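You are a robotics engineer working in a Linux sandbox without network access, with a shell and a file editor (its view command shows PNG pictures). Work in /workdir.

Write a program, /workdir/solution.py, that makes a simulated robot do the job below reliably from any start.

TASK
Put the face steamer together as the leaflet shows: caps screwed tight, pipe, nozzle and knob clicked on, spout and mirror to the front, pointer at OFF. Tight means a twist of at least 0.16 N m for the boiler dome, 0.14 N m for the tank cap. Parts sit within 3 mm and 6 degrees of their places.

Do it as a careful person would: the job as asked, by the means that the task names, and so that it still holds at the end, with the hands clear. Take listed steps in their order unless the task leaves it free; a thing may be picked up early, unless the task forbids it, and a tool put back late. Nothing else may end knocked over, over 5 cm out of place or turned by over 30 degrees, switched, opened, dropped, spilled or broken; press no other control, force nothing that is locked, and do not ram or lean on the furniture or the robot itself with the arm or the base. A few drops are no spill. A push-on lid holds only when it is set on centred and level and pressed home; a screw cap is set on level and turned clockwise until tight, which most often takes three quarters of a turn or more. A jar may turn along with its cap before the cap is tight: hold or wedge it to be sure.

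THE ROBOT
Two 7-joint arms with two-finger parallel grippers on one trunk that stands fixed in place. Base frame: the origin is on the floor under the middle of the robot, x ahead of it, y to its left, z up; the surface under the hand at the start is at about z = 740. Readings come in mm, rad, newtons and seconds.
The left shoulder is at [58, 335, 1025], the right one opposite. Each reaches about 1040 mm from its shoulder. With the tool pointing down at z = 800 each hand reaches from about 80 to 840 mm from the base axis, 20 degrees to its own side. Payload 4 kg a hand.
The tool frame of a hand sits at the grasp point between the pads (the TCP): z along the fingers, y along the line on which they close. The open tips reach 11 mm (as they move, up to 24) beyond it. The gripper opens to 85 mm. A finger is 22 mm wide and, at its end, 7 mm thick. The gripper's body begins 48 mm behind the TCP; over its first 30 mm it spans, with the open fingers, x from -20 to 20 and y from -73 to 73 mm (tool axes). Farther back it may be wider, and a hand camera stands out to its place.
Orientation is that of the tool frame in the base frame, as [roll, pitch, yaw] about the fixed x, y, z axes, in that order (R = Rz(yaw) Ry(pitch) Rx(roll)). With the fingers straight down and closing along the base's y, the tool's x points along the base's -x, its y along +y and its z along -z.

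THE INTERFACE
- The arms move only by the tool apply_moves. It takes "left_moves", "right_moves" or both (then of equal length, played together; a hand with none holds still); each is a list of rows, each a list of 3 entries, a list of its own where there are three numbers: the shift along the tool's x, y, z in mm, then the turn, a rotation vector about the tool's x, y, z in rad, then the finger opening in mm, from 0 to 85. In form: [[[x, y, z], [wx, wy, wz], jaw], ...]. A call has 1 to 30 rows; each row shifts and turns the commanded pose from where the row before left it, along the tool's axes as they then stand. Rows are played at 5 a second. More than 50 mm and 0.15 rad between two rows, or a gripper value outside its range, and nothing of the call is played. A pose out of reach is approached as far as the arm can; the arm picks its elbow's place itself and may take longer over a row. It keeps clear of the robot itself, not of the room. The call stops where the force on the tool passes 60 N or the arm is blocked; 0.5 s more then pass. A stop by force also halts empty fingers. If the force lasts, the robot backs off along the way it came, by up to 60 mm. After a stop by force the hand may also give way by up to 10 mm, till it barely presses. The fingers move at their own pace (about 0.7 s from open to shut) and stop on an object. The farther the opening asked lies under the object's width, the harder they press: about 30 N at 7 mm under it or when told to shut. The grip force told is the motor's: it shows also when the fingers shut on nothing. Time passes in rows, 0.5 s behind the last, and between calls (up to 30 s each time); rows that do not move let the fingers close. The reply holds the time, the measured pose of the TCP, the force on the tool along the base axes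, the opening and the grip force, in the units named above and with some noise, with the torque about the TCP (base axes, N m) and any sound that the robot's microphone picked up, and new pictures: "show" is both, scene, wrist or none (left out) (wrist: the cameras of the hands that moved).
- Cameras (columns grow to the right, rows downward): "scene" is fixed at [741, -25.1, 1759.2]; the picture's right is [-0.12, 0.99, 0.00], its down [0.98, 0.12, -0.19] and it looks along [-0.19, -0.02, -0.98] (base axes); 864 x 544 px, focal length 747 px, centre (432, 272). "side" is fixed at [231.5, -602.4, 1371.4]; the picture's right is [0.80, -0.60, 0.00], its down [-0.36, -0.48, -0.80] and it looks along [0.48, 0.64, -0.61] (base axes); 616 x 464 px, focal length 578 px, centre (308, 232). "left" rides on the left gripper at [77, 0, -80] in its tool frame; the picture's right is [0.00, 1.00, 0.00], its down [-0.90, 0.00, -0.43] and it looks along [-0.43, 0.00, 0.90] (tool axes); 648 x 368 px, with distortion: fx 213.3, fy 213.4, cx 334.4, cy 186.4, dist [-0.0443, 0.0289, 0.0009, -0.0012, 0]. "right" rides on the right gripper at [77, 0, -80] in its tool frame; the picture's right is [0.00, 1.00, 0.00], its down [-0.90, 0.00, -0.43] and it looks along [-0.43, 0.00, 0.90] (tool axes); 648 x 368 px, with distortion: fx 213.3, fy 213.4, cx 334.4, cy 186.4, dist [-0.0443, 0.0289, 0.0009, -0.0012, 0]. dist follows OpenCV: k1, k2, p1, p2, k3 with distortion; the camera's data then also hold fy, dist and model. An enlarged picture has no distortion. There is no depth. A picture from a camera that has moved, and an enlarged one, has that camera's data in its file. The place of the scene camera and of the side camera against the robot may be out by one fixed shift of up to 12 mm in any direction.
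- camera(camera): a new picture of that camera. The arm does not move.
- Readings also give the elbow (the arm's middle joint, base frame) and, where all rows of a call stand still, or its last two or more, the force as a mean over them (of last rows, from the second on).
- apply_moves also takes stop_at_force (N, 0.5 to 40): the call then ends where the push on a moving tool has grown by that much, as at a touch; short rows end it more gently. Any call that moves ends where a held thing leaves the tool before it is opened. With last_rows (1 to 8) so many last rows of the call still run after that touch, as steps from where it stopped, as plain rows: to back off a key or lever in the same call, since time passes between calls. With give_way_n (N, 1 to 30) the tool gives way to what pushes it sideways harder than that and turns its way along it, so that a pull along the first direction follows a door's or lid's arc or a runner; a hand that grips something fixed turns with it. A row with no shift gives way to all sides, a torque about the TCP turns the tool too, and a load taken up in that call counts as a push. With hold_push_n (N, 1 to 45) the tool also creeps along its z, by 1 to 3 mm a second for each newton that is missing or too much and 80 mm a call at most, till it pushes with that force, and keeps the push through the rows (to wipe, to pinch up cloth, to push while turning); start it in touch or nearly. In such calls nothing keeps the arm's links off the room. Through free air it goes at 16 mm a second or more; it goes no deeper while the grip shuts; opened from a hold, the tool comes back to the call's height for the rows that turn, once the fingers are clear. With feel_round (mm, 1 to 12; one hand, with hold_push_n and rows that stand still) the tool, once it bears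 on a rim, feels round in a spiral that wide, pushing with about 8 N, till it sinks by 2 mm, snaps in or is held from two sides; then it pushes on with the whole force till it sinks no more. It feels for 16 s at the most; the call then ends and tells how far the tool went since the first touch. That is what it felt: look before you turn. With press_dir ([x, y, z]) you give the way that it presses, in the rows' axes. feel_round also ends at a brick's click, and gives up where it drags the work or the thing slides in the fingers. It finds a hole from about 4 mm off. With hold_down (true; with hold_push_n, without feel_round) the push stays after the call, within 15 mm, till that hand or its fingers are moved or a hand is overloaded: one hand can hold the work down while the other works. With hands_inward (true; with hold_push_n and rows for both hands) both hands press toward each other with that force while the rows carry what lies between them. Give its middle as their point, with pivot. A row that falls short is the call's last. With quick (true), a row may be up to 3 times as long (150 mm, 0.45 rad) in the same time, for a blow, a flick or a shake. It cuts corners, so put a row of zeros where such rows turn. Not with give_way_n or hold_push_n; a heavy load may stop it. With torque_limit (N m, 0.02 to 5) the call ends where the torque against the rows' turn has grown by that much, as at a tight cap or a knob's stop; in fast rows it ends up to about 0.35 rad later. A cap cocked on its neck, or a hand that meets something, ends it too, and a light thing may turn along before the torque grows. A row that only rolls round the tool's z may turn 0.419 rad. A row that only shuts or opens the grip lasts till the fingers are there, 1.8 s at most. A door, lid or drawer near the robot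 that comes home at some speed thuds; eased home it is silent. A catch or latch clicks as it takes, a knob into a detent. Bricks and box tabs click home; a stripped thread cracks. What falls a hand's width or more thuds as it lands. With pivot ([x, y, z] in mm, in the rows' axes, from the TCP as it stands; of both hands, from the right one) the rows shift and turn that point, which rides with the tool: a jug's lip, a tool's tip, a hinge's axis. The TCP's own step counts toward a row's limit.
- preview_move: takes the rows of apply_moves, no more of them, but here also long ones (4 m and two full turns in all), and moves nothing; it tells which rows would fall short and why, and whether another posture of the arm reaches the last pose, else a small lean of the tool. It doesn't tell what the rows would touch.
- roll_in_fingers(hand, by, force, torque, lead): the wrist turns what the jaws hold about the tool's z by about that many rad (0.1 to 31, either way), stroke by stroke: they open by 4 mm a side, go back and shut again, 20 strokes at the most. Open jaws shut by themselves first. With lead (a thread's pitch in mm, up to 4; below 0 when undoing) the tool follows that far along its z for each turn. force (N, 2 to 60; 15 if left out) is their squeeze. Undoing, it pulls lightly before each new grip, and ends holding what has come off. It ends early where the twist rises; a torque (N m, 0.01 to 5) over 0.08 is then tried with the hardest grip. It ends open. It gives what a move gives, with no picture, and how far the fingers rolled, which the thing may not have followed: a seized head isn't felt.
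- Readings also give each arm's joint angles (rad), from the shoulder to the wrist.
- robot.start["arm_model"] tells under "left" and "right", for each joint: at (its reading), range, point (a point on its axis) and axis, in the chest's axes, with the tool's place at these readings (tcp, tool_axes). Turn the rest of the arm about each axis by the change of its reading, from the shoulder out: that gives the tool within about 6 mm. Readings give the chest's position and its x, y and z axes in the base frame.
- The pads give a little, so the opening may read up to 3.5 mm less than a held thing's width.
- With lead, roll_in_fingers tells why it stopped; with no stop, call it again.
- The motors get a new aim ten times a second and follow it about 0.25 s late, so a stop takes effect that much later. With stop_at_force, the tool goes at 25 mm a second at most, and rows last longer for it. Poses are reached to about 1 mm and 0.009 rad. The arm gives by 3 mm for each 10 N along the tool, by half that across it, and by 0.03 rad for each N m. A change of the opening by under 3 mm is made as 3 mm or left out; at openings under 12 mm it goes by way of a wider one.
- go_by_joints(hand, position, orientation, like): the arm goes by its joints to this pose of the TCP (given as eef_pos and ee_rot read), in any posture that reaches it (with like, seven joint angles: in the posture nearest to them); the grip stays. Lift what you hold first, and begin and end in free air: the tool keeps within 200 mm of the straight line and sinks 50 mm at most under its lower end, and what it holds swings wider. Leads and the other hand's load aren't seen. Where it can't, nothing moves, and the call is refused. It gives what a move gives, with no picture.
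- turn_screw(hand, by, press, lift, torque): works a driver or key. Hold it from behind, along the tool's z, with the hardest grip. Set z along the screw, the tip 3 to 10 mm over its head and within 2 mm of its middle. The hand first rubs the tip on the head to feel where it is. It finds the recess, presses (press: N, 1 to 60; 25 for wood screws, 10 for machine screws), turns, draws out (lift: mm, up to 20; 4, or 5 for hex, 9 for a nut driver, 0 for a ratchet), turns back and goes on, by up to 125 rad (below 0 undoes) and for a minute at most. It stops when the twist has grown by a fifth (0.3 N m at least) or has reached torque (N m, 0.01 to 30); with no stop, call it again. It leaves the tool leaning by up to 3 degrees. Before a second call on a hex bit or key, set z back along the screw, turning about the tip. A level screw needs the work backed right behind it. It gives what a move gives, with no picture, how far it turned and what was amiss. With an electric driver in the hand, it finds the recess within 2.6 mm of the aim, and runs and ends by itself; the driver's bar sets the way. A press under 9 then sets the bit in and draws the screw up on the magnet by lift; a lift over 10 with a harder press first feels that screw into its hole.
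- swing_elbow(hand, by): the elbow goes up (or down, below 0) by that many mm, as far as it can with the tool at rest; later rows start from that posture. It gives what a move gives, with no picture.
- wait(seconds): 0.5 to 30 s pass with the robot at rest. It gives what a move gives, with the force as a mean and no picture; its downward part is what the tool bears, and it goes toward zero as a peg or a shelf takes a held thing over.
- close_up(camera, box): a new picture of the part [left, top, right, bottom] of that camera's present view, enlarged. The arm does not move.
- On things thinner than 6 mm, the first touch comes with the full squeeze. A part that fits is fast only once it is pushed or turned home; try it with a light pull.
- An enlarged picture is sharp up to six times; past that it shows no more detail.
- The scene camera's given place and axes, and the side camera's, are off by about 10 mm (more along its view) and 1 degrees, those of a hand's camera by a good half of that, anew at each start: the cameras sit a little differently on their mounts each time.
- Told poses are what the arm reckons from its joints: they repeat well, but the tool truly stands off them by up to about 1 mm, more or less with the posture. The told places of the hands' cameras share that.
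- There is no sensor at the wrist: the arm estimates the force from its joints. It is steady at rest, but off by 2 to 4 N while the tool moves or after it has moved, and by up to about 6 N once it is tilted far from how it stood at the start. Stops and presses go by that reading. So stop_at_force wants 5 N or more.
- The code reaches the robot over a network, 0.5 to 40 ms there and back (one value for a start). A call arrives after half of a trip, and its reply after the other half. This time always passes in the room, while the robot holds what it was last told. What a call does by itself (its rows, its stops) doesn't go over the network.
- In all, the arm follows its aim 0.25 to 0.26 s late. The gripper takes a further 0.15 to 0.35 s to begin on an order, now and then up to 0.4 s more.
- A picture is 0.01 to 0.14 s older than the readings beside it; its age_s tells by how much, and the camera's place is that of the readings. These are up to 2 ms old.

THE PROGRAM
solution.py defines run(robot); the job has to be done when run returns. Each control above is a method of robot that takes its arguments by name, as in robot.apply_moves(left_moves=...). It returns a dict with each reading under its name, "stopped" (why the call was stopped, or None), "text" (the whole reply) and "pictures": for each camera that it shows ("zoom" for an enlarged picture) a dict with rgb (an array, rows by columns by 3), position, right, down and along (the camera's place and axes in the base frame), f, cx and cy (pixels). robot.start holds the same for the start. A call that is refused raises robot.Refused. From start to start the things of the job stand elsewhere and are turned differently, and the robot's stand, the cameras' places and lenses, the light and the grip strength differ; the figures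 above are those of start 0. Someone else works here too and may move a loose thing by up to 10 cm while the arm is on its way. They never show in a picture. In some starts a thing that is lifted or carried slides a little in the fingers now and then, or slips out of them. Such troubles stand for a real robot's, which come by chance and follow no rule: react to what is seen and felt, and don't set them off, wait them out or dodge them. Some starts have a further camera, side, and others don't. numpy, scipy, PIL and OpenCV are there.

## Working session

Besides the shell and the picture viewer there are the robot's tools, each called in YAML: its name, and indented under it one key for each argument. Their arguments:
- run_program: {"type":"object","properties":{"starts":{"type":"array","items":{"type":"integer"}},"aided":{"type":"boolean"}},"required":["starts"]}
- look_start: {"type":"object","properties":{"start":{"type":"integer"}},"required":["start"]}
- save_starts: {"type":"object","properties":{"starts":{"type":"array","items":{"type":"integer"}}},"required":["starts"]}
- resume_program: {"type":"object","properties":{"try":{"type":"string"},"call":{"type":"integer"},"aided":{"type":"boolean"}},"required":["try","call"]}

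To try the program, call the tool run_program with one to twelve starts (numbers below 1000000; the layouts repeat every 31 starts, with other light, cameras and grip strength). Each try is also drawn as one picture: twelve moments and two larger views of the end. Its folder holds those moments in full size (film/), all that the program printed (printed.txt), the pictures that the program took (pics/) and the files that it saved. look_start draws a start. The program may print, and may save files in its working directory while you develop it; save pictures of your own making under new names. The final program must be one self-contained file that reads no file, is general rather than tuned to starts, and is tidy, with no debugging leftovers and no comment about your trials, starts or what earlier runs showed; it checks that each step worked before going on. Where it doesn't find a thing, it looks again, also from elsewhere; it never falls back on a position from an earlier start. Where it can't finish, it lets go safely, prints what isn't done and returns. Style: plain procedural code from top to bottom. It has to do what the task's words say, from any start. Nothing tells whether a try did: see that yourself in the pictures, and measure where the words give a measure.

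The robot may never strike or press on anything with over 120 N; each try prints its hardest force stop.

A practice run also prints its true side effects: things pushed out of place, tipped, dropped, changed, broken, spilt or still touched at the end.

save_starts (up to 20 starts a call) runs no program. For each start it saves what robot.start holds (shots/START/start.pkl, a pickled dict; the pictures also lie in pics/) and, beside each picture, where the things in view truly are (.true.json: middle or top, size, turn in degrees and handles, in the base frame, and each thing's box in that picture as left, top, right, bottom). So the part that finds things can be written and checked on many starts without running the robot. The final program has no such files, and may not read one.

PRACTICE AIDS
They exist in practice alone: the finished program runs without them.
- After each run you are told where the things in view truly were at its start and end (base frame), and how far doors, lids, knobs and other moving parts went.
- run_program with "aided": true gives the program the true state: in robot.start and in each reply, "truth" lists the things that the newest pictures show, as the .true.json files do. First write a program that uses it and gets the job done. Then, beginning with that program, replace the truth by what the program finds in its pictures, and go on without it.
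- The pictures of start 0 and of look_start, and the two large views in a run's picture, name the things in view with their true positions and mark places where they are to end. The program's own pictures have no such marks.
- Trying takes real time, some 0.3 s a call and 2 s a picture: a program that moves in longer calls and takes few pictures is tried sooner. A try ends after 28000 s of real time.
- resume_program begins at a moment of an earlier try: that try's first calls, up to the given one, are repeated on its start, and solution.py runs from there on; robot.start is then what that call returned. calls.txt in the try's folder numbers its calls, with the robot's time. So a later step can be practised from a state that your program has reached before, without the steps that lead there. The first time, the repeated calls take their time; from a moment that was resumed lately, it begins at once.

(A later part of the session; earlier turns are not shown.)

```bash
cd /workdir; cat > dev/part.sh <<'EOF'
#!/bin/bash
# part.sh run part [maxlines] [pattern to drop]
awk -v p="===== $2 " 'index($0,p){f=1;print;next} /=====/{f=0} f' runs/$1/dbg.txt | grep -v "${4:-spot \|miss \|  held \|  housing \|pin down\|  aim \|force on the tool}" | cut -c1-165 | head -${3:-30}
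EOF
chmod +x dev/part.sh; dev/part.sh 018_start99 cup 14; dev/part.sh 018_start99 dome 12; dev/part.sh 018_start93 vial 16; dev/part.sh 018_start96 tank 16
```

```text
[31 68] ===== cup real 179 cpu 25
[31 68] plan cup left cost 0.1 w 41.8 lean 0 tilt 0->0 tool -0/0->0/0 wind 47->39 bend 43->64  
[36 86]   hover 0.41 [ 0.54  0.04 -0.32  0.   -0.01  0.  ] true-est [0.7 0.  0.2] tilt 0/0 yaw 0
[39 90]   grip 42.00 30.10 [ 0.06 -0.39 -0.11 -0.38  0.41  0.12]
[41 93]    ! DROPPED cup [536.07 170.89 778.92]
[51 113] inspect cup [872. 104. 740.] score 0.18 [899.23  75.42 756.39] true-est [-367.4   91.    10.3] tilt 0/79 yaw 0
[51 113] plan cup left cost 5.6 w 41.8 lean 22 tilt 79->0 tool 46/-30->-22/0 wind 41->68 bend 58->36  
[53 125]   doubt cup 0.08
[54 125] missing cup 0.14 true-est [-372.2   93.    10.2] tilt 0/79 yaw 0
[62 146] inspect cup [836. -48. 740.] score 0.28 [830.94 -35.45 757.46] true-est [-305.9  256.4   14.4] tilt 0/90 yaw 0
[62 146] plan cup right cost 17.2 w 55.9 lean -165 tilt 90->90 tool -24/-0->5/-0 wind 29->39 bend 50->39 staged 
[65 171] plan cup left cost 17.8 w 55.9 lean -45 tilt 90->90 tool -44/-0->25/-0 wind 68->43 bend 34->54 staged 
[66 179]    ! stopped in row 5 (right hand): the held thing left the tool
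[67 185]    ! left hand out of reach, approached as far as the arm can: row 25 (row 25: the arm would meet the other arm; short by 26.0 mm and 0.052 rad)
[449 1232] ===== dome real 2247 cpu 360
[449 1232] plan dome left cost 0.1 w 60.0 lean 0 tilt 0->0 tool -0/-0->0/0 wind 42->59 bend 40->66  
[454 1244]   hover 0.54 [-0.37 -0.08  0.18  0.   -0.03  0.  ] true-est [ 0.5  0.4 -0.5] tilt 0/0 yaw 0
[457 1250]   grip 60.00 30.20 [-0.05  0.76 -0.84 -0.23  0.05 -0.31]
[459 1252]    ! DROPPED dome [540.72 294.12 780.62]
[469 1272] inspect dome [896. 196. 740.] score 0.14 [875.89 223.4  769.98] true-est [-341.9  132.    13.9] tilt 0/91 yaw 0
[469 1272] plan dome left cost 17.1 w 60.0 lean -115 tilt 91->90 tool 20/-30->25/10 wind 63->76 bend 36->33 staged 
[471 1288]   doubt dome 0.08
[472 1288] missing dome 0.08 true-est [-342.3  132.1   13.9] tilt 0/91 yaw 0
[480 1308] inspect dome [896. 196. 740.] score 0.13 [876.29 209.72 769.92] true-est [-340.6  145.8   13. ] tilt 0/90 yaw 0
[486 1333] inspect dome [877.87 183.96 740.  ] score 0.14 [834.44 179.2  761.67] true-est [-324.3  136.7   -8.5] tilt 0/41 yaw 0
[492 1357] inspect dome [796. 164. 740.] score 0.14 [793.5  142.11 774.58] true-est [-290.   173.9  -14. ] tilt 0/55 yaw 0
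[849 2259] ===== vial real 4049 cpu 660
[849 2259] plan vial right cost 0.0 w 19.6 lean 0 tilt 0->0 tool 0/-0->0/0 wind 40->45 bend 45->66  
[852 2267] plan vial right cost 0.3 w 19.6 lean 0 tilt 0->0 tool 0/-0->0/0 wind 70->45 bend 45->66  
[855 2277] plan vial right cost 1.1 w 19.6 lean 0 tilt 0->0 tool -0/-0->0/0 wind 100->45 bend 45->66  
[857 2280]   doubt cap 0.08
[858 2280] missing cap 0.13 true-est [0.  1.1 0. ] tilt 0/0 yaw 0
[866 2297] inspect cap [ 656. -596.  740.] score 0.11 [ 643.04 -587.81  767.33] true-est [-130.5  395.6   -9.5] tilt 0/89 yaw 0
[873 2319] inspect cap [ 521.05 -182.12  744.  ] score 0.49 [ 520.73 -182.49  744.12] true-est [ 0.2  1.5 -0.1] tilt 0/0 yaw 0
[873 2319] plan vial right cost 1.1 w 19.6 lean 0 tilt 0->0 tool -0/-0->0/0 wind 100->45 bend 45->66  
[875 2330]   doubt cap 0.09
[876 2330] missing cap 0.15 true-est [ 0.1  1.3 -0.1] tilt 0/0 yaw 0
[884 2347] inspect cap [ 656. -596.  740.] score 0.14 [ 660.95 -602.51  763.83] true-est [-149.2  411.    -6.4] tilt 0/88 yaw 0
[891 2369] inspect cap [ 520.78 -182.48  744.  ] score 0.48 [ 520.66 -182.33  743.95] true-est [0.3 1.4 0.1] tilt 0/0 yaw 0
[891 2369] plan vial right cost 1.1 w 19.6 lean 0 tilt 0->0 tool 0/-0->0/0 wind 100->45 bend 45->66  
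[893 2380]   doubt cap 0.09
[894 2380] missing cap 0.14 true-est [0.1 1.1 0.1] tilt 0/0 yaw 0
[83 188] ===== tank real 405 cpu 48
[83 188] plan tank right cost 3.9 w 51.6 lean 8 tilt 0->0 tool -8/0->-8/0 wind 110->11 bend 48->68  
[88 201]   hover 0.32 [-0.2  -0.03  0.15  0.02  0.06 -0.32] true-est [0.1 0.2 0. ] tilt 0/0 yaw -180
[91 207]   grip 52.10 39.30 [ 0.06 -0.12 -0.84 -0.06 -0.23 -0.17]
[93 210]    ! DROPPED tank [ 586.9  -272.7   821.78]
[103 228] inspect tank [560. 208. 744.] score 0.17 [605.33 191.88 773.48] true-est [  -5.1 -515.9   24.6] tilt 0/100 yaw -8
[103 228] plan tank right cost 15.5 w 51.2 lean -65 tilt 100->0 tool -35/-11->65/0 wind 81->31 bend 55->89 staged 
[106 253]   doubt tank 0.10
[107 253] missing tank 0.11 true-est [  -0.8 -511.7   24.8] tilt 0/101 yaw -9
[115 272] inspect tank [560. 208. 744.] score 0.17 [603.78 192.43 778.57] true-est [  -3.9 -515.8   21. ] tilt 0/102 yaw 172
[115 272] plan tank right cost 15.2 w 51.2 lean -65 tilt 102->0 tool -36/-13->65/0 wind 86->25 bend 56->76 staged 
[118 295]   doubt tank 0.15
[121 299]   hover 0.05 [ 1.44 -0.15  0.31 -0.11 -1.41 -0.39] true-est [  -7.  -512.3   20.7] tilt 0/103 yaw 173
[129 318] inspect tank [560. 208. 744.] score 0.12 [545.12 244.89 763.76] true-est [  11.4 -527.1   15.7] tilt 0/77 yaw -93
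[129 318] plan tank right cost 3.8 w 51.6 lean 22 tilt 77->0 tool 54/-4->-22/0 wind 48->17 bend 46->39  
[132 341]   doubt tank 0.13
```

```bash
cd /workdir && wc -l src/* && cat src/a_head.py src/b_shapes.py src/c_kit.py
```

```text
   74 src/a_head.py
   96 src/b_shapes.py
   99 src/c_kit.py
  205 src/d_vision.py
  248 src/e_arms.py
  378 src/f_looking.py
  527 src/g_job.py
   66 src/z_debug.py
 1693 total
"""Assemble the face steamer in the order of its leaflet.

Lengths are in mm and angles in degrees. Poses are 4 x 4 matrices; a part's frame stands in
the middle of its foot with z up. Things are located by fitting the edges of their shapes
to camera pictures.
"""
from itertools import product
from types import SimpleNamespace as Record

import cv2
import numpy as np
from scipy.optimize import least_squares
from scipy.spatial.transform import Rotation

inverse = np.linalg.inv
norm = np.linalg.norm


# ------------------------------------------------------------------------------------ poses

def shift(x=0.0, y=0.0, z=0.0):
    pose = np.eye(4)
    pose[:3, 3] = x, y, z
    return pose


def turn(axis, angle):
    pose = np.eye(4)
    pose[:3, :3] = Rotation.from_euler(axis, angle, degrees=True).as_matrix()
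    return pose


def turns(angles):
    return np.array([turn('z', angle) for angle in angles])


def nudge(step):
    """The pose(s) for step(s) made of a shift and a rotation vector."""
    step = np.asarray(step, float)
    pose = np.zeros(step.shape[:-1] + (4, 4))
    pose[..., :3, :3] = Rotation.from_rotvec(np.radians(step[..., 3:])).as_matrix()
    pose[..., :3, 3] = step[..., :3]
    pose[..., 3, 3] = 1
    return pose


def step_of(pose):
    return np.r_[pose[:3, 3], np.degrees(Rotation.from_matrix(pose[:3, :3]).as_rotvec())]


def place(pose, points):
    return points @ np.swapaxes(pose[..., :3, :3], -1, -2) + pose[..., None, :3, 3]


def unit(vectors):
    return vectors / np.maximum(norm(vectors, axis=-1, keepdims=True), 1e-9)


def wrap(angle):
    return (angle + 180) % 360 - 180


def yaw_of(pose):
    return np.degrees(np.arctan2(pose[1, 0], pose[0, 0]))


def tilt_of(pose):
    return np.degrees(np.arccos(np.clip(pose[2, 2], -1, 1)))


def gap(a, b):
    """The horizontal distance between two poses."""
    return norm(a[:2, 3] - b[:2, 3])


# ----------------------------------------------------------------------------------- shapes

# Log red / green, log blue / green and log brightness against the picture, then their spreads.
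COLOURS = dict(
    teal=(-1.25, -0.05, 0, 0.3, 0.18, 3), orange=(1.12, -0.85, -0.8, 0.33, 0.42, 3),
    yellow=(0.32, -1.9, 0, 0.25, 0.6, 3), white=(0, 0, 0.7, 0.17, 0.15, 1),
    pale=(-0.04, -0.4, 0.9, 0.2, 0.25, 0.9), black=(-0.08, 0.15, -1.55, 0.25, 0.2, 0.95),
    brown=(0.78, -0.24, -1.55, 0.37, 0.3, 0.9), green=(-0.65, -0.72, -1.85, 0.37, 0.48, 1.1),
    copper=(0.48, -0.26, -0.5, 0.5, 0.33, 1.6), steel=(-0.03, 0.08, 0, 0.25, 0.2, 3),
    glass=(-0.65, 0.47, -0.1, 0.2, 0.16, 0.8), blue=(-0.48, 0.4, -0.5, 0.22, 0.2, 2),
    shiny=(0, 0, 0, 0.8, 0.9, 3), lettering=(0, 0, 1.1, 0.25, 0.2, 0.65))


def solid(colour, profile, core=(0, 0), sides=48, pose=np.eye(4), spacing=2.0):
    """Sweep a profile of (radius, height) points round a rectangular core.

    The result holds the faces, coloured spots on them, and samples of every edge with the
    normals on its two sides.
    """
    angle = (np.arange(sides) + 0.5) * 2 * np.pi / sides
    around = np.c_[np.cos(angle), np.sin(angle)] / np.cos(np.pi / sides)
    rings = np.array([np.c_[(around * r + np.sign(around) * core) * (r > 0), np.full(sides, z)]
                      for r, z in profile])
    rings = place(pose, rings)
    after = np.roll(rings, -1, axis=1)
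    faces = np.stack([rings[:-1], after[:-1], after[1:], rings[1:]], axis=2)
    normals = unit(np.cross(faces[:, :, 2] - faces[:, :, 0], faces[:, :, 3] - faces[:, :, 1]))
    padded = np.concatenate([0 * normals[:1], normals, 0 * normals[:1]])
    start, end, one, other = (np.concatenate(pair).reshape(-1, 3) for pair in (
        (rings, rings[:-1]), (after, rings[1:]),
        (padded[:-1], normals), (padded[1:], np.roll(normals, 1, axis=1))))
    length = norm(end - start, axis=1)
    count = np.ceil(length / spacing - 0.05).astype(int)
    edge = np.repeat(np.arange(len(count)), count)
    along = np.concatenate([(np.arange(n) + 0.5) / n for n in count if n])
    area = norm(np.cross(faces[:, :, 2] - faces[:, :, 0], faces[:, :, 3] - faces[:, :, 1]), axis=2)
    faces, normals, random = faces.reshape(-1, 4, 3), normals.reshape(-1, 3), np.random.default_rng(0)
    face = random.choice(area.size, int(area.sum() / 6 / spacing ** 2) + 1, p=area.ravel() / area.sum())
    return dict(faces=faces, normals=normals,
                spots=np.einsum('ij,ijk->ik', random.dirichlet(np.ones(4) / 2, len(face)), faces[face]),
                spot_normals=normals[face], spot_colours=np.full(len(face), colour),
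                points=start[edge] + along[:, None] * (end - start)[edge],
                tangents=unit(end - start)[edge], one=one[edge], other=other[edge],
                lengths=(length / np.maximum(count, 1))[edge])


def block(colour, size, pose=np.eye(4), spacing=2.0):
    x, y, z = size
    return solid(colour, [(0, 0), (0.5, 0), (0.5, z), (0, z)], (x / 2 - 0.5, y / 2 - 0.5), 4, pose, spacing)


def patch(colour, size, pose):
    """A flat rectangle, or a disc if one length is given."""
    if len(size) == 1:
        return solid(colour, [(size[0] / 2, 0), (0, 0)], pose=pose)
    return solid(colour, [(0.5, 0), (0, 0)], (size[0] / 2 - 0.5, size[1] / 2 - 0.5), 4, pose)


def joined(*solids):
    return {key: np.concatenate([s[key] for s in solids]) for key in solids[0]}


def edgeless(shape):
    """The shape as a mere area of colour."""
    return {**shape, **{key: shape[key][:0] for key in ('points', 'tangents', 'one', 'other', 'lengths')}}


def moved(shape, pose):
    places = {key: place(pose, shape[key]) for key in ('faces', 'spots', 'points')}
    directions = {key: shape[key] @ pose[:3, :3].T for key in ('normals', 'spot_normals', 'tangents', 'one', 'other')}
    return {**shape, **places, **directions}


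def length_of(shape):
    return shape['points'][:, 2].max()


def middle_of(shape, pose=np.eye(4)):
    """The point halfway up the thing's axis."""
    return pose[:3, 3] + pose[:3, 2] * length_of(shape) / 2


def hidden(points, eye, shape):
    """Which points the shape hides from the eye; all are given in the shape's frame."""
    corners = shape['faces'] - eye
    facing = np.einsum('ij,ij->i', shape['normals'], corners[:, 0])
    front = facing < 0
    corners, rays = corners[front], points - eye
    sides = np.cross(corners, np.roll(corners, -1, axis=1))
    inside = np.ones((len(points), len(corners)), bool)
    for k in range(4):
        inside &= rays @ sides[:, k].T <= 1e-6
    hit = facing[front] / np.minimum(rays @ shape['normals'][front].T, -1e-9)
    return (inside & (hit < 1 - 0.8 / norm(rays, axis=1)[:, None])).any(axis=1)


# ---------------------------------------------------------------------------------- the kit

def rounded(r, z, dr, dz):
    """Profile points of a quarter ellipse from (r, z) to (r - dr, z + dz)."""
    return [(r - dr + dr * np.cos(a), z + dz * np.sin(a)) for a in np.linspace(0, np.pi / 2, 6)]


TABLE, TRAY_FLOOR, DECK = 740, 4, 52
TANK_AT, BOILER_AT, KNOB_AT = shift(55, 22), shift(-52, 15), shift(-58, -50)
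VIAL_AT, BATTERY_AT, MIRROR_AT = shift(0, -46), shift(60, -46), shift(2, 60)
SPOUT = shift(z=24.8) @ turn('x', 72)
DISC = shift(z=125) @ turn('x', 90)

TRAY = solid('blue', [(14, 0), (14, 12), (10, 12), (10, TRAY_FLOOR), (0, TRAY_FLOOR)], (106, 131), 16, spacing=6)
HOUSING = joined(
    solid('white', [(22.4, 0)] + rounded(22.4, DECK - 4, 4, 4) + [(0, DECK)], (82.6, 52.6), 32, spacing=4),
    solid('copper', [(25.4, DECK), (25.4, 63.5), (21.6, 63.5), (21.6, 26)], pose=BOILER_AT),
    solid('steel', [(4, DECK), (4, 61), (3, 62), (0, 62)], sides=16, pose=KNOB_AT),
    *[patch('black', size, at @ shift(z=DECK)) for size, at in (
        ((52.8, 52.8), TANK_AT), ((46.8, 18.8), BATTERY_AT), ((10.6, 6.6), MIRROR_AT), ((20.4,), VIAL_AT))])
SHAPES = dict(
    tank=joined(solid('glass', [(0, 0), (2.7, 0), (5.3, 2.6), (5.3, 80), (0, 80)], (20.3, 20.3), 16),
                solid('glass', [(16.8, 80), (16.8, 92), (12.6, 92), (12.6, 80)])),
    cup=solid('steel', [(0, 0), (18.8, 0), (20.85, 2), (20.85, 55.9), (17.95, 55.3), (17.95, 4)]),
    filter=joined(solid('white', [(0, 0), (9, 0), (11, 2), (11, 61)]),
                  solid('yellow', [(0, 61), (15.4, 61), (15.4, 71), (0, 71)])),
    ring=solid('orange', [(22.1, 0), (25.5, 0), (25.5, 8.1), (22.2, 8.1), (21.6, 7.5), (21.6, 0.5), (22.1, 0)]),
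    basket=solid('teal', [(0, 0), (15.7, 0), (17.2, 1.5), (17.2, 20.5), (21, 20.5), (21, 30.9), (15.6, 30.9),
                          (14.1, 29.5), (14.1, 4)]),
    cucumber=joined(solid('green', [(10, 0), (11.4, 0.3), (11.9, 1.3), (11.9, 38.7), (11.4, 39.7), (10, 40)]),
                    patch('pale', [20], shift(z=40)), patch('pale', [20], turn('x', 180))),
    cap=solid('teal', [(0, 24), (17.6, 24), (17.6, 0), (22.2, 0), (22.2, 26.5), (20.7, 28), (0, 28)]),
    dome=joined(solid('white', [(26.4, 50), (26.4, 0), (30, 0), (30, 56), (27, 62.8), (15.4, 62.8), (15.4, 77.5), (13.9, 79),
                                (10.85, 79), (10.85, 59)]), solid('copper', [(30.2, 3.4), (30.2, 10.9)])),
    knob=joined(solid('teal', [(4.4, 10), (4.4, 0.5), (14, 0.5), (14, 15.6), (12.5, 17.1), (0, 17.1)]),
                patch('white', (12.5, 2.9), shift(6.1, 0, 17.85))),
    vial=joined(solid('brown', [(0, 0), (8.7, 0), (9.7, 1), (9.7, 33.8), (7.4, 35.4)]),
                solid('black', [(7.4, 35.4), (7.4, 47), (6.4, 48), (0, 48)])),
    battery=joined(solid('black', [(0, 0), (0.1, 0), (1.5, 1.5), (1.5, 54.8), (0.3, 56), (0, 56)], (21.2, 7.35), 16),
                   *[edgeless(patch('lettering', (30, 9), side @ shift(0, -8.9, 44.5) @ turn('x', 90)))
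                     for side in turns((0, 180))]),
    pipe=solid('copper', [(16, 30), (16, 0), (19.8, 0), (19.8, 39.9), (12.9, 39.9), (12.9, 52.5), (11.4, 54), (8.85, 54),
                          (8.85, 20)]),
    nozzle=joined(solid('white', [(13.5, 15), (13.5, 0), (21, 0)] + rounded(21, 33.8, 13.2, 9.3) + [(0, 43.1)]),
                  solid('teal', [(10.9, 12), (13.9, 37.9), (12.9, 38.9), (10.5, 38.9)], pose=SPOUT),
                  patch('black', [21], SPOUT @ shift(z=38.9))),
    mirror=joined(block('shiny', (9.5, 5.6, 97)), patch('shiny', [51.8], DISC @ shift(z=4.4)),
                  solid('teal', [(0, -5), (28, -5), (29, -4), (29, 3.3), (28, 4.3), (25.9, 4.3)], pose=DISC)))


def kit_part(seat, entry, width, zone, symmetry=0, spins=(0,), **special):
    """What the robot needs to know about a part besides its shape.

    seat      its place on the housing
    entry     how far above that place it can first touch its seat
    width     its width between the pads, and zone the heights at which they may touch it
    symmetry  the turn after which it is the same again (0: round)
    spins     the turns of the tool against the part at which it can be gripped, but for that symmetry
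    round     whether its outline is round, and reversible whether it may go in upside down
    leans     the angles from the vertical at which the tool can take it
    slants    the angles from the horizontal at which the fingers can close on it
    offset    how far from its axis it is gripped
    squeeze   how far under its width the jaws are told to close
    play      how far it may slide and turn in the fingers
    stands    its height over the tray
    likeness  the least score of a true sighting
    finish    whether it is only set in, dropped on, screwed or snapped
    rests     how far above its place it may come to rest before that
    press     the opening of the fingers that press it home, and the height at which they touch it
    """
    usual = dict(leans=(0, 8, 15, 22, 30, -12, -22), slants=(0,), offset=0, squeeze=8,
                 play=(2, 0.3, 3.5, 0.4, 4, 0.5), stands=0, likeness=0.2, finish='set', rests=0, press=None,
                 round=symmetry == 0, reversible=False)
    return Record(seat=seat, entry=entry, width=width, zone=zone, symmetry=symmetry, spins=spins, **{**usual, **special})


# In the order of the leaflet. The housing's front is its -y side, and OFF lies along its x.
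PARTS = dict(
    cup=kit_part(BOILER_AT @ shift(z=26), 37.5, 41.8, (40, 56), likeness=0.24),
    tank=kit_part(TANK_AT @ shift(z=32), 20, 51.6, (52, 80), 90, likeness=0.15),
    filter=kit_part(TANK_AT @ shift(z=63.5), 60.5, 31, (61.7, 71)),
    ring=kit_part(BOILER_AT @ shift(z=64), 18, 6.4, (2.8, 8), leans=(0,), offset=23, squeeze=6.4,
                  play=(1.5, 1, 1.5, 5, 5, 0.5), stands=7.5, finish='drop', rests=15.7, press=(45, 8.1), reversible=True),
    basket=kit_part(BOILER_AT @ shift(z=61.7), 20.5, 42, (21.3, 31), likeness=0.25),
    cucumber=kit_part(BOILER_AT @ shift(z=66), 27, 24, (28.5, 38.5), squeeze=2, likeness=0.17, reversible=True),
    dome=kit_part(BOILER_AT @ shift(z=52.7), 53.5, 60, (32, 56), finish='screw', rests=4.5),
    cap=kit_part(TANK_AT @ shift(z=112), 23, 44.6, (6, 26), likeness=0.25, finish='screw', rests=4.5),
    knob=kit_part(KNOB_AT @ shift(z=52.2), 10, 28, (3.5, 16), 360, range(0, 360, 10), round=True,
                  play=(2, 0.3, 3, 0.4, 4, 4), likeness=0.16, finish='snap', rests=3, press=(0, 17.8)),
    vial=kit_part(VIAL_AT @ shift(z=32), 20, 19.6, (22, 34), likeness=0.15),
    battery=kit_part(BATTERY_AT @ shift(z=26), 26, 45.6, (32, 55), 180, (90,)),
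    pipe=kit_part(BOILER_AT @ shift(z=115.8), 16, 39.8, (14, 40), likeness=0.17, finish='snap', rests=6,
                  press=(29, 39.9)),
    nozzle=kit_part(BOILER_AT @ shift(z=155.8), 14, 42, (10, 34), 360,
                    [side + aside for side in (90, 270) for aside in range(-24, 25, 8)],
                    play=(2, 0.3, 3, 0.4, 4, 4), finish='snap', rests=6, press=(0, 43.1)),
    mirror=kit_part(MIRROR_AT @ shift(z=32), 20, 58, (113, 137), 360, (90, 270), play=(2, 0.3, 3, 1.5, 3, 1.5),
                    leans=(0, 8, 15, -8, -15, -22), slants=(0, 10, 18, 25, 32, -10, -20, -32), likeness=0.17))
```

```bash
cd /workdir && cat src/d_vision.py
```

```text
# --------------------------------------------------------------------------------- pictures

def make_view(picture, mount=np.eye(4), white=None):
    """Prepare a picture for fitting.

    mount corrects the camera's told pose and white its colour cast; if that is not known yet,
    the brightest things in the picture are taken to be white.
    """
    u, _, vt = np.linalg.svd(np.c_[picture['right'], picture['down'], picture['along']])
    told = shift(*picture['position'])
    told[:3, :3] = u @ vt
    light = cv2.GaussianBlur((picture['rgb'].astype(np.float32) / 255) ** 2.2, (0, 0), 0.9)
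    level = (cv2.GaussianBlur(light.mean(axis=2), (0, 0), 5)[..., None] + 0.004) ** 0.7
    gx, gy = (cv2.Sobel(light, -1, dx, 1 - dx, scale=0.125) / level for dx in (1, 0))
    tensor = np.dstack([(gx * gx).sum(2), (gx * gy).sum(2), (gy * gy).sum(2)])
    energy = tensor[..., 0] + tensor[..., 2]
    floor = max(0.018 ** 2, 6 * np.median(energy))
    lines = np.dstack([tensor[..., 0] - tensor[..., 2], 2 * tensor[..., 1]]) / (energy + floor)[..., None]
    if white is None:
        white = np.median(light[light[..., 1] >= np.percentile(light[..., 1], 93)], axis=0)
    red, green, blue = np.log(light * (white[1] / white) + 0.01).transpose(2, 0, 1)
    brightness = (red + green + blue) / 3
    hues = np.dstack([red - green, blue - green, brightness - np.median(brightness)])
    return Record(told=told, pose=told @ mount, f=picture['f'], hues=hues, white=white, tensor=tensor, floor=floor,
                  centre=np.array([picture['cx'], picture['cy']]) - 0.5, lines=lines.astype(np.float32),
                  size=np.array(light.shape[1::-1]), margin=-4, blurred={}, blockers=[])


def project(view, pose, points):
    """Pixels of points given in the frame(s) pose."""
    seen = place(inverse(view.pose) @ pose, points)
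    return seen[..., :2] / np.maximum(seen[..., 2:], 1) * view.f + view.centre


def sample(image, pixels):
    flat = pixels.reshape(-1, pixels.shape[-2], 2).astype(np.float32)
    values = cv2.remap(image, flat, None, cv2.INTER_LINEAR, borderMode=cv2.BORDER_CONSTANT)
    return values.reshape(pixels.shape[:-1] + (-1,))


def in_sight(view, shape, pose, points, others):
    """Which of a thing's points lie in the picture and are not hidden."""
    seen = (abs(project(view, pose, points) - view.size / 2) < view.size / 2 + view.margin).all(axis=1)
    for blocker, frame in [(shape, pose)] + view.blockers + list(others):
        back = inverse(frame)
        seen[seen] = ~hidden(place(back @ pose, points[seen]), (back @ view.pose)[:3, 3], blocker)
    return seen


def unobstructed(view):
    """The view as if it had no border and nothing stood in front."""
    return Record(**{**vars(view), 'margin': np.inf, 'blockers': []})


def thinned(indices, most):
    return indices if len(indices) <= most else np.random.default_rng(0).choice(indices, most, replace=False)


def outline(view, shape, pose, others=(), most=900):
    """Samples of the creases and contours of a thing that the view shows."""
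    to_eye = (inverse(pose) @ view.pose)[:3, 3] - shape['points']
    one, other = (np.einsum('ij,ij->i', shape[side], to_eye) for side in ('one', 'other'))
    crease = 1 - np.einsum('ij,ij->i', shape['one'], shape['other'])
    contour = one * other <= 0
    chosen = thinned(np.flatnonzero((contour | (crease > 0.2)) & ((one > 0) | (other > 0))), most)
    chosen = chosen[in_sight(view, shape, pose, shape['points'][chosen], others)]
    points = shape['points'][chosen]
    run = project(view, pose, points + 0.1 * shape['tangents'][chosen]) - project(view, pose, points)
    weights = norm(run, axis=1) * 10 * shape['lengths'][chosen] * np.where(contour, 1, 0.6 * crease)[chosen]
    return Record(points=points, normals=unit(run[:, ::-1] * [1, -1]), weights=weights)


def edge_scores(view, edges, poses, blur):
    """For each pose, the share of the outline that lies on picture edges of its direction."""
    if len(edges.points) < 5:
        return np.zeros(poses.shape[:-2])
    if blur not in view.blurred:
        view.blurred[blur] = cv2.GaussianBlur(view.lines, (0, 0), blur) * max(1, blur / 2)
    nx, ny = edges.normals.T
    seen = sample(view.blurred[blur], project(view, poses, edges.points))
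    match = np.clip(seen[..., 0] * (nx * nx - ny * ny) + seen[..., 1] * 2 * nx * ny, -0.3, 1)
    return match @ edges.weights / edges.weights.sum()


def colour_scores(view, shape, pose, poses, others=(), most=400):
    """For each of the poses near pose, the share of the surface that has its colour."""
    facing = np.einsum('ij,ij->i', shape['spot_normals'], unit((inverse(pose) @ view.pose)[:3, 3] - shape['spots']))
    chosen = thinned(np.flatnonzero(facing > 0.15), most)
    chosen = chosen[in_sight(view, shape, pose, shape['spots'][chosen], others)]
    if len(chosen) < 5:
        return np.zeros(poses.shape[:-2])
    hues, scores = sample(view.hues, project(view, poses, shape['spots'][chosen])), 1
    for colour in np.unique(shape['spot_colours'][chosen]):
        weights = facing[chosen] * (shape['spot_colours'][chosen] == colour) / facing[chosen].sum()
        match = np.exp(-0.5 * (((hues - COLOURS[colour][:3]) / COLOURS[colour][3:]) ** 2).sum(axis=-1))
        scores = scores * (match @ weights / weights.sum() + 0.01) ** weights.sum()
    return scores


def match_edges(view, edges, pose, reach):
    """The picture edge next to each outline sample, within reach pixels, and its strength."""
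    pixels = project(view, pose, edges.points)
    offsets = np.arange(-reach - 1, reach + 1.01, 0.5)
    tensor = sample(view.tensor, pixels[:, None] + offsets[:, None] * edges.normals[:, None])
    nx, ny = edges.normals.T[..., None]
    across = tensor[..., 0] * nx * nx + 2 * tensor[..., 1] * nx * ny + tensor[..., 2] * ny * ny
    power = np.maximum(across - 3 * (tensor[..., 0] + tensor[..., 2] - across), 0)
    before, here, after = np.sqrt(across[:, :-4]), np.sqrt(across[:, 2:-2]), np.sqrt(across[:, 4:])
    peak = (across[:, 2:-2] >= across[:, 1:-3]) & (across[:, 2:-2] >= across[:, 3:-1])
    strength = peak * power[:, 2:-2] / (power[:, 2:-2] + view.floor)
    pick = np.arange(len(pixels)), (strength * np.exp(-(offsets[2:-2] / reach) ** 2)).argmax(axis=1)
    bend = np.minimum(before[pick] - 2 * here[pick] + after[pick], -1e-9)
    offset = offsets[2:-2][pick[1]] + np.clip(0.5 * (before[pick] - after[pick]) / bend, -0.7, 0.7)
    return pixels + offset[:, None] * edges.normals, strength[pick]


def refine(views, shape, pose_of, step, spread, others):
    """Move a thing by Gauss-Newton steps until its outline lies on the pictures' edges."""
    probes = np.vstack([np.zeros(6), 0.01 * np.eye(6)])
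    for reach in (6, 4, 3, 2, 2, 2):
        if reach in (6, 3):
            outlines = [outline(view, shape, pose_of(step), others) for view in views]
        poses = pose_of(step + probes)
        hessian, gradient, matched, total = np.diag(spread ** -2.0), -step / spread ** 2, 0, 0
        for view, edges in zip(views, outlines):
            if len(edges.points) < 5:
                continue
            found, strength = match_edges(view, edges, poses[0], reach)
            errors = ((found - project(view, poses, edges.points)) * edges.normals).sum(axis=2)
            slopes = (errors[0] - errors[1:]) / 0.01
            weights = edges.weights * strength / (1 + (errors[0] / (0.35 * reach)) ** 2)
            hessian = hessian + slopes * weights @ slopes.T / 15
            gradient = gradient + slopes * weights @ errors[0] / 15
            matched, total = matched + weights.sum(), total + edges.weights.sum()
        step = step + np.linalg.solve(hessian, gradient)
    return step, matched / max(total, 200)


def fit(views, shape, pose, spread, frame=None, others=(), tries=5):
    """The pose that best explains the views, and the share of the outline it explains.

    spread tells how far the thing may be off pose, as a step in the axes of frame.
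    """
    frame = pose if frame is None else frame
    spread, rest = np.maximum(spread, 1e-3), inverse(frame) @ pose

    def pose_of(step):
        return frame @ nudge(step) @ rest

    starts = [np.zeros(6)]
    if tries:
        steps = np.random.default_rng(0).uniform(-2.2, 2.2, (3000, 6)) * spread
        poses, marks = pose_of(steps), shape['points'][thinned(np.arange(len(shape['points'])), 12)]
        scores = sum(edge_scores(view, outline(view, shape, pose, others, 220 // len(views)), poses, 3) for view in views)
        pixels = np.hstack([project(view, poses, marks) for view in views])
        for _ in range(tries):
            best = scores.argmax()
            starts.append(steps[best])
            scores[np.abs(pixels - pixels[best]).max(axis=(1, 2)) < 7] = -np.inf
    results = [refine(views, shape, pose_of, step, spread, others) for step in starts]
    step, quality = max(results, key=lambda r: r[1] - 0.004 * ((r[0] / spread) ** 2).sum())
    return pose_of(step), quality


def best_yaw(view, shape, pose, others=()):
    """The thing turned about its axis so that it looks most like the picture."""
    poses = [pose @ turn('z', yaw) for yaw in range(0, 360, 10)]
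    return max(poses, key=lambda p: edge_scores(view, outline(view, shape, p, others), p, 2)
               + colour_scores(view, shape, p, p, others))


def search(view, shape, rests, middle, reach, ground, slack, count=4):
    """Look for a thing that rests in one of the given attitudes on the ground around middle.

    slack tells by how much its height, tilt and yaw may differ from those of the attitudes.
    Returns (score, pose) of the best few fits, best first.
    """
    size = np.ptp(shape['points'], axis=0)[:2].max()
    distance = norm(view.pose[:3, 3] - [*middle, TABLE])
    pitch = max(size / 12, 3)
    cells = int(0.2 * distance / pitch)
    tiles = int(np.ceil(reach / pitch / (2 * cells + 1) - 0.5))
    blur = int(np.clip(0.6 * pitch * view.f / distance, 2, 12))
    offsets = np.mgrid[-cells:cells + 1, -cells:cells + 1].reshape(2, -1).T * pitch
    whole, trials = unobstructed(view), []
    for corner in np.mgrid[-tiles:tiles + 1, -tiles:tiles + 1].reshape(2, -1).T * (2 * cells + 1) * pitch:
        spots = middle + (corner + offsets)[norm(corner + offsets, axis=1) <= reach]
        spots = np.c_[spots, ground(spots)]
        spots = spots[(abs(project(view, np.eye(4), spots) - view.size / 2) < view.size / 2 + 20).all(axis=1)]
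        for rest in rests if len(spots) else ():
            pose, poses = shift(*spots.mean(axis=0)) @ rest, nudge(np.c_[spots, 0 * spots]) @ rest
            colours = colour_scores(whole, shape, pose, poses, most=60)
            likely = np.argsort(-colours)[:400]
            scores = colours[likely] * edge_scores(view, outline(whole, shape, pose, most=110), poses[likely], blur)
            trials += [(scores[k], spots[likely[k]], poses[likely[k]]) for k in np.argsort(-scores)[:20]]
    found = []
    while trials and len(found) < count:
        _, spot, pose = max(trials, key=lambda trial: trial[0])
        trials = [trial for trial in trials
                  if norm(trial[1] - spot) > size / 2 or (trial[2] * pose)[:3, :3].sum() < 2.5]
        spread = [0.7 * pitch, 0.7 * pitch, slack[0], slack[1], slack[1], slack[2]]
        pose, quality = fit([view], shape, pose, spread, shift(*middle_of(shape, pose)), tries=2)
        found.append((quality * colour_scores(view, shape, pose, pose), pose))
    return sorted(found, key=lambda entry: -entry[0])
```

```bash
cd /workdir && cat src/e_arms.py
```

```text
# --------------------------------------------------------------------------------- the arms

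DOWN = np.diag([-1.0, 1, -1, 1])
job = Record()


def call(control, **arguments):
    reply = getattr(job.robot, control)(**arguments)
    job.readings.update(reply)
    job.clicks += any(line.startswith('heard') and ('snap' in line or 'click' in line)
                      for line in reply['text'].splitlines())
    debug_reply(control, reply)  #D
    return reply


def tool_pose(arm):
    return shift(*job.readings[arm.name + '_eef_pos']) @ turn('xyz', np.degrees(job.readings[arm.name + '_ee_rot']))


def grip_width(arm):
    return job.readings[arm.name + '_grip_width']


def make_arm(name, side):
    start = job.robot.start
    model, picture = start['arm_model'][name], start['pictures'][name]
    shoulder, elbow, wrist = np.array(model['point'])[[1, 3, 5]]
    arm = Record(name=name, side=side, opening=85, held=None, grasp=None, width=0, parked=False, failed=[],
                 mount=np.eye(4), white=None, shoulder=start['chest position'] + shoulder @ start['chest axes'],
                 upper=norm(elbow - shoulder), fore=norm(wrist - elbow), hand=norm(model['tcp'] - wrist))
    arm.aim, arm.lens = tool_pose(arm), make_view(picture)
    arm.eye = inverse(tool_pose(arm)) @ arm.lens.told
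    return arm


def to_wrist(arm, tools):
    return tools[..., :3, 3] - arm.hand * tools[..., :3, 2] - arm.shoulder


def spare_reach(arm, tools):
    """By how much the arm could stretch farther than these poses ask."""
    return arm.upper + arm.fore - norm(to_wrist(arm, tools), axis=-1)


def forearm(arm, tools):
    """The direction of the forearm, with the elbow up."""
    line = to_wrist(arm, tools)
    far, line = norm(line, axis=-1, keepdims=True), unit(line)
    cosine = np.clip((far ** 2 + arm.fore ** 2 - arm.upper ** 2) / (2 * far * arm.fore), -1, 1)
    return cosine * line - np.sqrt(1 - cosine ** 2) * unit([0, 0, 1] - line * line[..., 2:])


def wrist_bend(arm, tools):
    return np.degrees(np.arccos(np.clip((forearm(arm, tools) * tools[..., :3, 2]).sum(axis=-1), -1, 1)))


def winding(arm, tools):
    """How far the last joint is from the end of its range that it works near."""
    along, across = tools[..., :3, 2], tools[..., :3, 1]
    hinge = np.cross(forearm(arm, tools), along)
    angle = np.arctan2((np.cross(across, hinge) * along).sum(-1), (across * hinge).sum(-1))
    return (arm.side * np.degrees(angle) + 70) % 360 - 70


def tip_reach(opening):
    """How far the fingertips stand beyond the tool's origin."""
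    return np.sqrt(57.15 ** 2 - (opening / 2 - 4.9) ** 2) - 32


def hand_points(opening):
    """Points on the outside of the fingers, the gripper's body and the camera."""
    points = []
    for back in (0, 8, 16, 24, 32, 40, 50, 60, 70, 85):
        outer = min(opening / 2 + np.interp(back, [0, 8, 30, 85], [7, 12, 12, 57]), 60 + 0.15 * opening)
        half = np.interp(back, [0, 8, 35, 50], [9, 11, 11, 20])
        points += [(x, side * y, tip_reach(opening) - back) for x in (-half, 0, half) for side in (-1, 1)
                   for y in np.linspace(opening / 2 + 1, outer, 2 + (back > 35))]
    points += [(45 * np.cos(a), 45 * np.sin(a), z) for a in np.arange(0, 6.2, 0.35) for z in (-80, -120)]
    points += [(50 * np.cos(a), 50 * np.sin(a), z) for a in np.arange(0, 6.2, 0.52) for z in (-165, -215, -265, -315)]
    points += [(x, y, z) for x, z in ((58, -82), (72, -74), (86, -68), (100, -66), (110, -85)) for y in range(-27, 28, 9)]
    return np.array(points)


def finger_shape(opening):
    """A rough shape of the fingers, for telling what they hide from the camera."""
    end = tip_reach(opening)
    return joined(*[block('black', size, shift(0, side * (opening / 2 + y), z), spacing=30) for side in (-1, 1)
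                    for size, y, z in (((23, 8, 40), 4.3, end - 39.5), ((26, 20, 52), 12, end - 60),
                                       ((40, 45, 30), 25, -70))])


def between(arm, start, goal, pitch, degrees):
    """Evenly spaced poses from start to goal that do not wind the last joint past its end."""
    def split(tool):
        yaw = np.degrees(np.arctan2(-tool[0, 1], tool[1, 1]))
        return yaw, turn('z', -yaw) @ shift(*-tool[:3, 3]) @ tool

    (yaw, tilt), (last_yaw, last_tilt) = split(start), split(goal)
    unwound = arm.side * (winding(arm, goal) - winding(arm, start))
    swing, lean = unwound + wrap(last_yaw - yaw - unwound), step_of(last_tilt @ inverse(tilt))
    way = goal[:3, 3] - start[:3, 3]
    count = int(max(norm(way) / pitch, (abs(swing) + norm(lean)) / degrees)) + 1
    return np.array([shift(*start[:3, 3] + s * way) @ turn('z', yaw + s * swing) @ nudge(s * lean) @ tilt
                     for s in np.linspace(0, 1, count + 1)])


def play(arm, poses, in_touch=False, **options):
    """Take the tool through the poses, one to a row. Tells if it was stopped on the way.

    A tool in touch stands off its aim, so its rows start from that aim and not from the readings.
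    """
    steps = [step_of(inverse(a) @ b) for a, b in zip([arm.aim if in_touch else tool_pose(arm), *poses], poses)]
    rows = [[step[:3].tolist(), np.radians(step[3:]).tolist(), float(arm.opening)] for step in steps]
    for first in range(0, len(rows), 30):
        if call('apply_moves', **{arm.name + '_moves': rows[first:first + 30]}, **options)['stopped']:
            arm.aim = tool_pose(arm)
            return True
    arm.aim = poses[-1]
    return False


def move(arm, goal, pitch=20, still=2, in_touch=False, **options):
    """A straight move, followed by rows in which the arm comes to rest. Tells if it was stopped."""
    poses = between(arm, arm.aim if in_touch else tool_pose(arm), goal, pitch, 6)[1:]
    return play(arm, [*poses] + [goal] * still, in_touch, **options)


def set_opening(arm, opening):
    arm.opening = np.clip(opening, 0, 85)
    play(arm, [arm.aim], in_touch=True)


# ------------------------------------------------------------------------ keeping clear

MAP_CORNER, MAP_SIZE = np.array([100, -750]), np.array([900, 1500])


def fitted_poses():
    return {name: job.housing @ seat for name, seat in job.fitted.items()}


def things(without=None):
    """Shape and pose of all that is known to stand on the table."""
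    parts = [(SHAPES[name], pose) for name, pose in {**job.loose, **fitted_poses()}.items() if name != without]
    return [(HOUSING, job.housing)] + [(TRAY, tray) for tray in job.trays] + parts


def height_maps(without, margins):
    """The height of the things on the table, grown sideways by each of the margins."""
    faces = np.concatenate([place(pose, shape['faces'][shape['normals'] @ pose[2, :3] > 0.05])
                            for shape, pose in things(without)])
    heights, tops = np.full(MAP_SIZE, TABLE, np.float32), faces[:, :, 2].max(axis=1)
    corners = np.round(faces[:, :, 1::-1] - MAP_CORNER[::-1]).astype(np.int32)
    for k in np.argsort(tops):
        cv2.fillConvexPoly(heights, corners[k], float(tops[k]))
    return {margin: cv2.dilate(heights, cv2.getStructuringElement(cv2.MORPH_ELLIPSE, (2 * margin + 1,) * 2))
            for margin in margins}


def dips(heights, points):
    """How deep the points dip into a height map."""
    cells = np.clip(np.round(points[..., :2] - MAP_CORNER).astype(int), 0, MAP_SIZE - 1)
    return heights[cells[..., 0], cells[..., 1]] - points[..., 2]


def lift_needed(arm, tools):
    """By how much each of the tool poses must be raised for the hand and its load to keep well clear."""
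    body = hand_points(arm.opening)
    if arm.held:
        load = place(inverse(arm.grasp), SHAPES[arm.held]['points'][::7])
        body = np.vstack([body, load, load + [0, 0, 18]])
    return np.maximum(dips(height_maps(arm.held, [13])[13], place(tools, body)).max(axis=-1) + 12, 0)


def table_top(spots):
    return np.full(len(spots), float(TABLE))


def ground(spots):
    """The height of the table, of a tray's floor or of the housing's deck at each of the spots."""
    heights = table_top(spots)
    for pose, half, top in [(tray, (118, 143), TRAY_FLOOR) for tray in job.trays] + [(job.housing, (105, 75), DECK)]:
        heights[(abs((spots[:, :2] - pose[:2, 3]) @ pose[:2, :2]) < half).all(axis=1)] = TABLE + top
    return heights


def route(arm, goal):
    """Tool poses up from where it is, over all that is in the way, and down to the goal."""
    start, routes = tool_pose(arm), []
    for bow in (0, 30, -30, 70, 130, 200):
        path = between(arm, start, goal, 9, 2.5)
        inward = unit(arm.shoulder[:2] - path[:, :2, 3])
        path[:, :2, 3] += inward * bow * np.sin(np.linspace(0, np.pi, len(path)))[:, None]
        needed = path[:, 2, 3] + lift_needed(arm, path)
        needed = np.minimum(np.maximum.accumulate(needed), np.maximum.accumulate(needed[::-1])[::-1])
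        run = np.r_[0, np.cumsum(norm(np.diff(path[:, :2, 3], axis=0), axis=1))]
        path[:, 2, 3] = (needed - 0.8 * abs(run[:, None] - run)).max(axis=1)
        short = max(0, 4 - spare_reach(arm, path).min())
        routes.append((50 * short + abs(bow) + path[:, 2, 3].max() / 2, path))
        if not short:
            break
    path = min(routes, key=lambda entry: entry[0])[1]
    corners = [start, path[0], *path[:-1:3], path[-1], path[-1], goal]
    return [pose for a, b in zip(corners, corners[1:]) for pose in between(arm, a, b, 42, 8)[1:]] + [goal] * 2


def travel(arm, goal):
    """Go to the goal by a free route, with the other arm out of the way. Tells if it arrived."""
    for other in job.arms:
        if other is not arm:
            park(other)
    arm.parked = False
    stopped = play(arm, route(arm, goal))
    miss = step_of(inverse(goal) @ tool_pose(arm))
    debug_miss(arm, miss)  #D
    return not stopped and norm(miss[:3]) < 5 and norm(miss[3:]) < 2.5


def over(tool, opening, height, way=np.array([0, 0, 1])):
    """The tool raised that way, if need be, until its lowest point is at that height."""
    return shift(*way / way[2] * max(0, height - place(tool, hand_points(opening))[:, 2].min())) @ tool


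def parking_pose(arm):
    return shift(350, arm.side * 380, TABLE + 260) @ turn('z', arm.side * 50) @ DOWN


def park(arm):
    if not arm.parked:
        play(arm, route(arm, parking_pose(arm)))
    arm.parked = True


def unwind(arm):
    """Bring the arm to its parking pose in the posture that the planning counts on."""
    pose = parking_pose(arm)
    for lift in (0, 60):
        try:
            call('go_by_joints', hand=arm.name, position=(pose[:3, 3] + [0, 0, lift]).tolist(),
                 orientation=Rotation.from_matrix(pose[:3, :3]).as_euler('xyz').tolist(),
                 like=[-0.3, 0.1, -0.3, 1.9, 0.1, 1.1, 2.3])
            break
        except job.robot.Refused:
            continue
    set_opening(arm, 85)
    arm.parked = True
```

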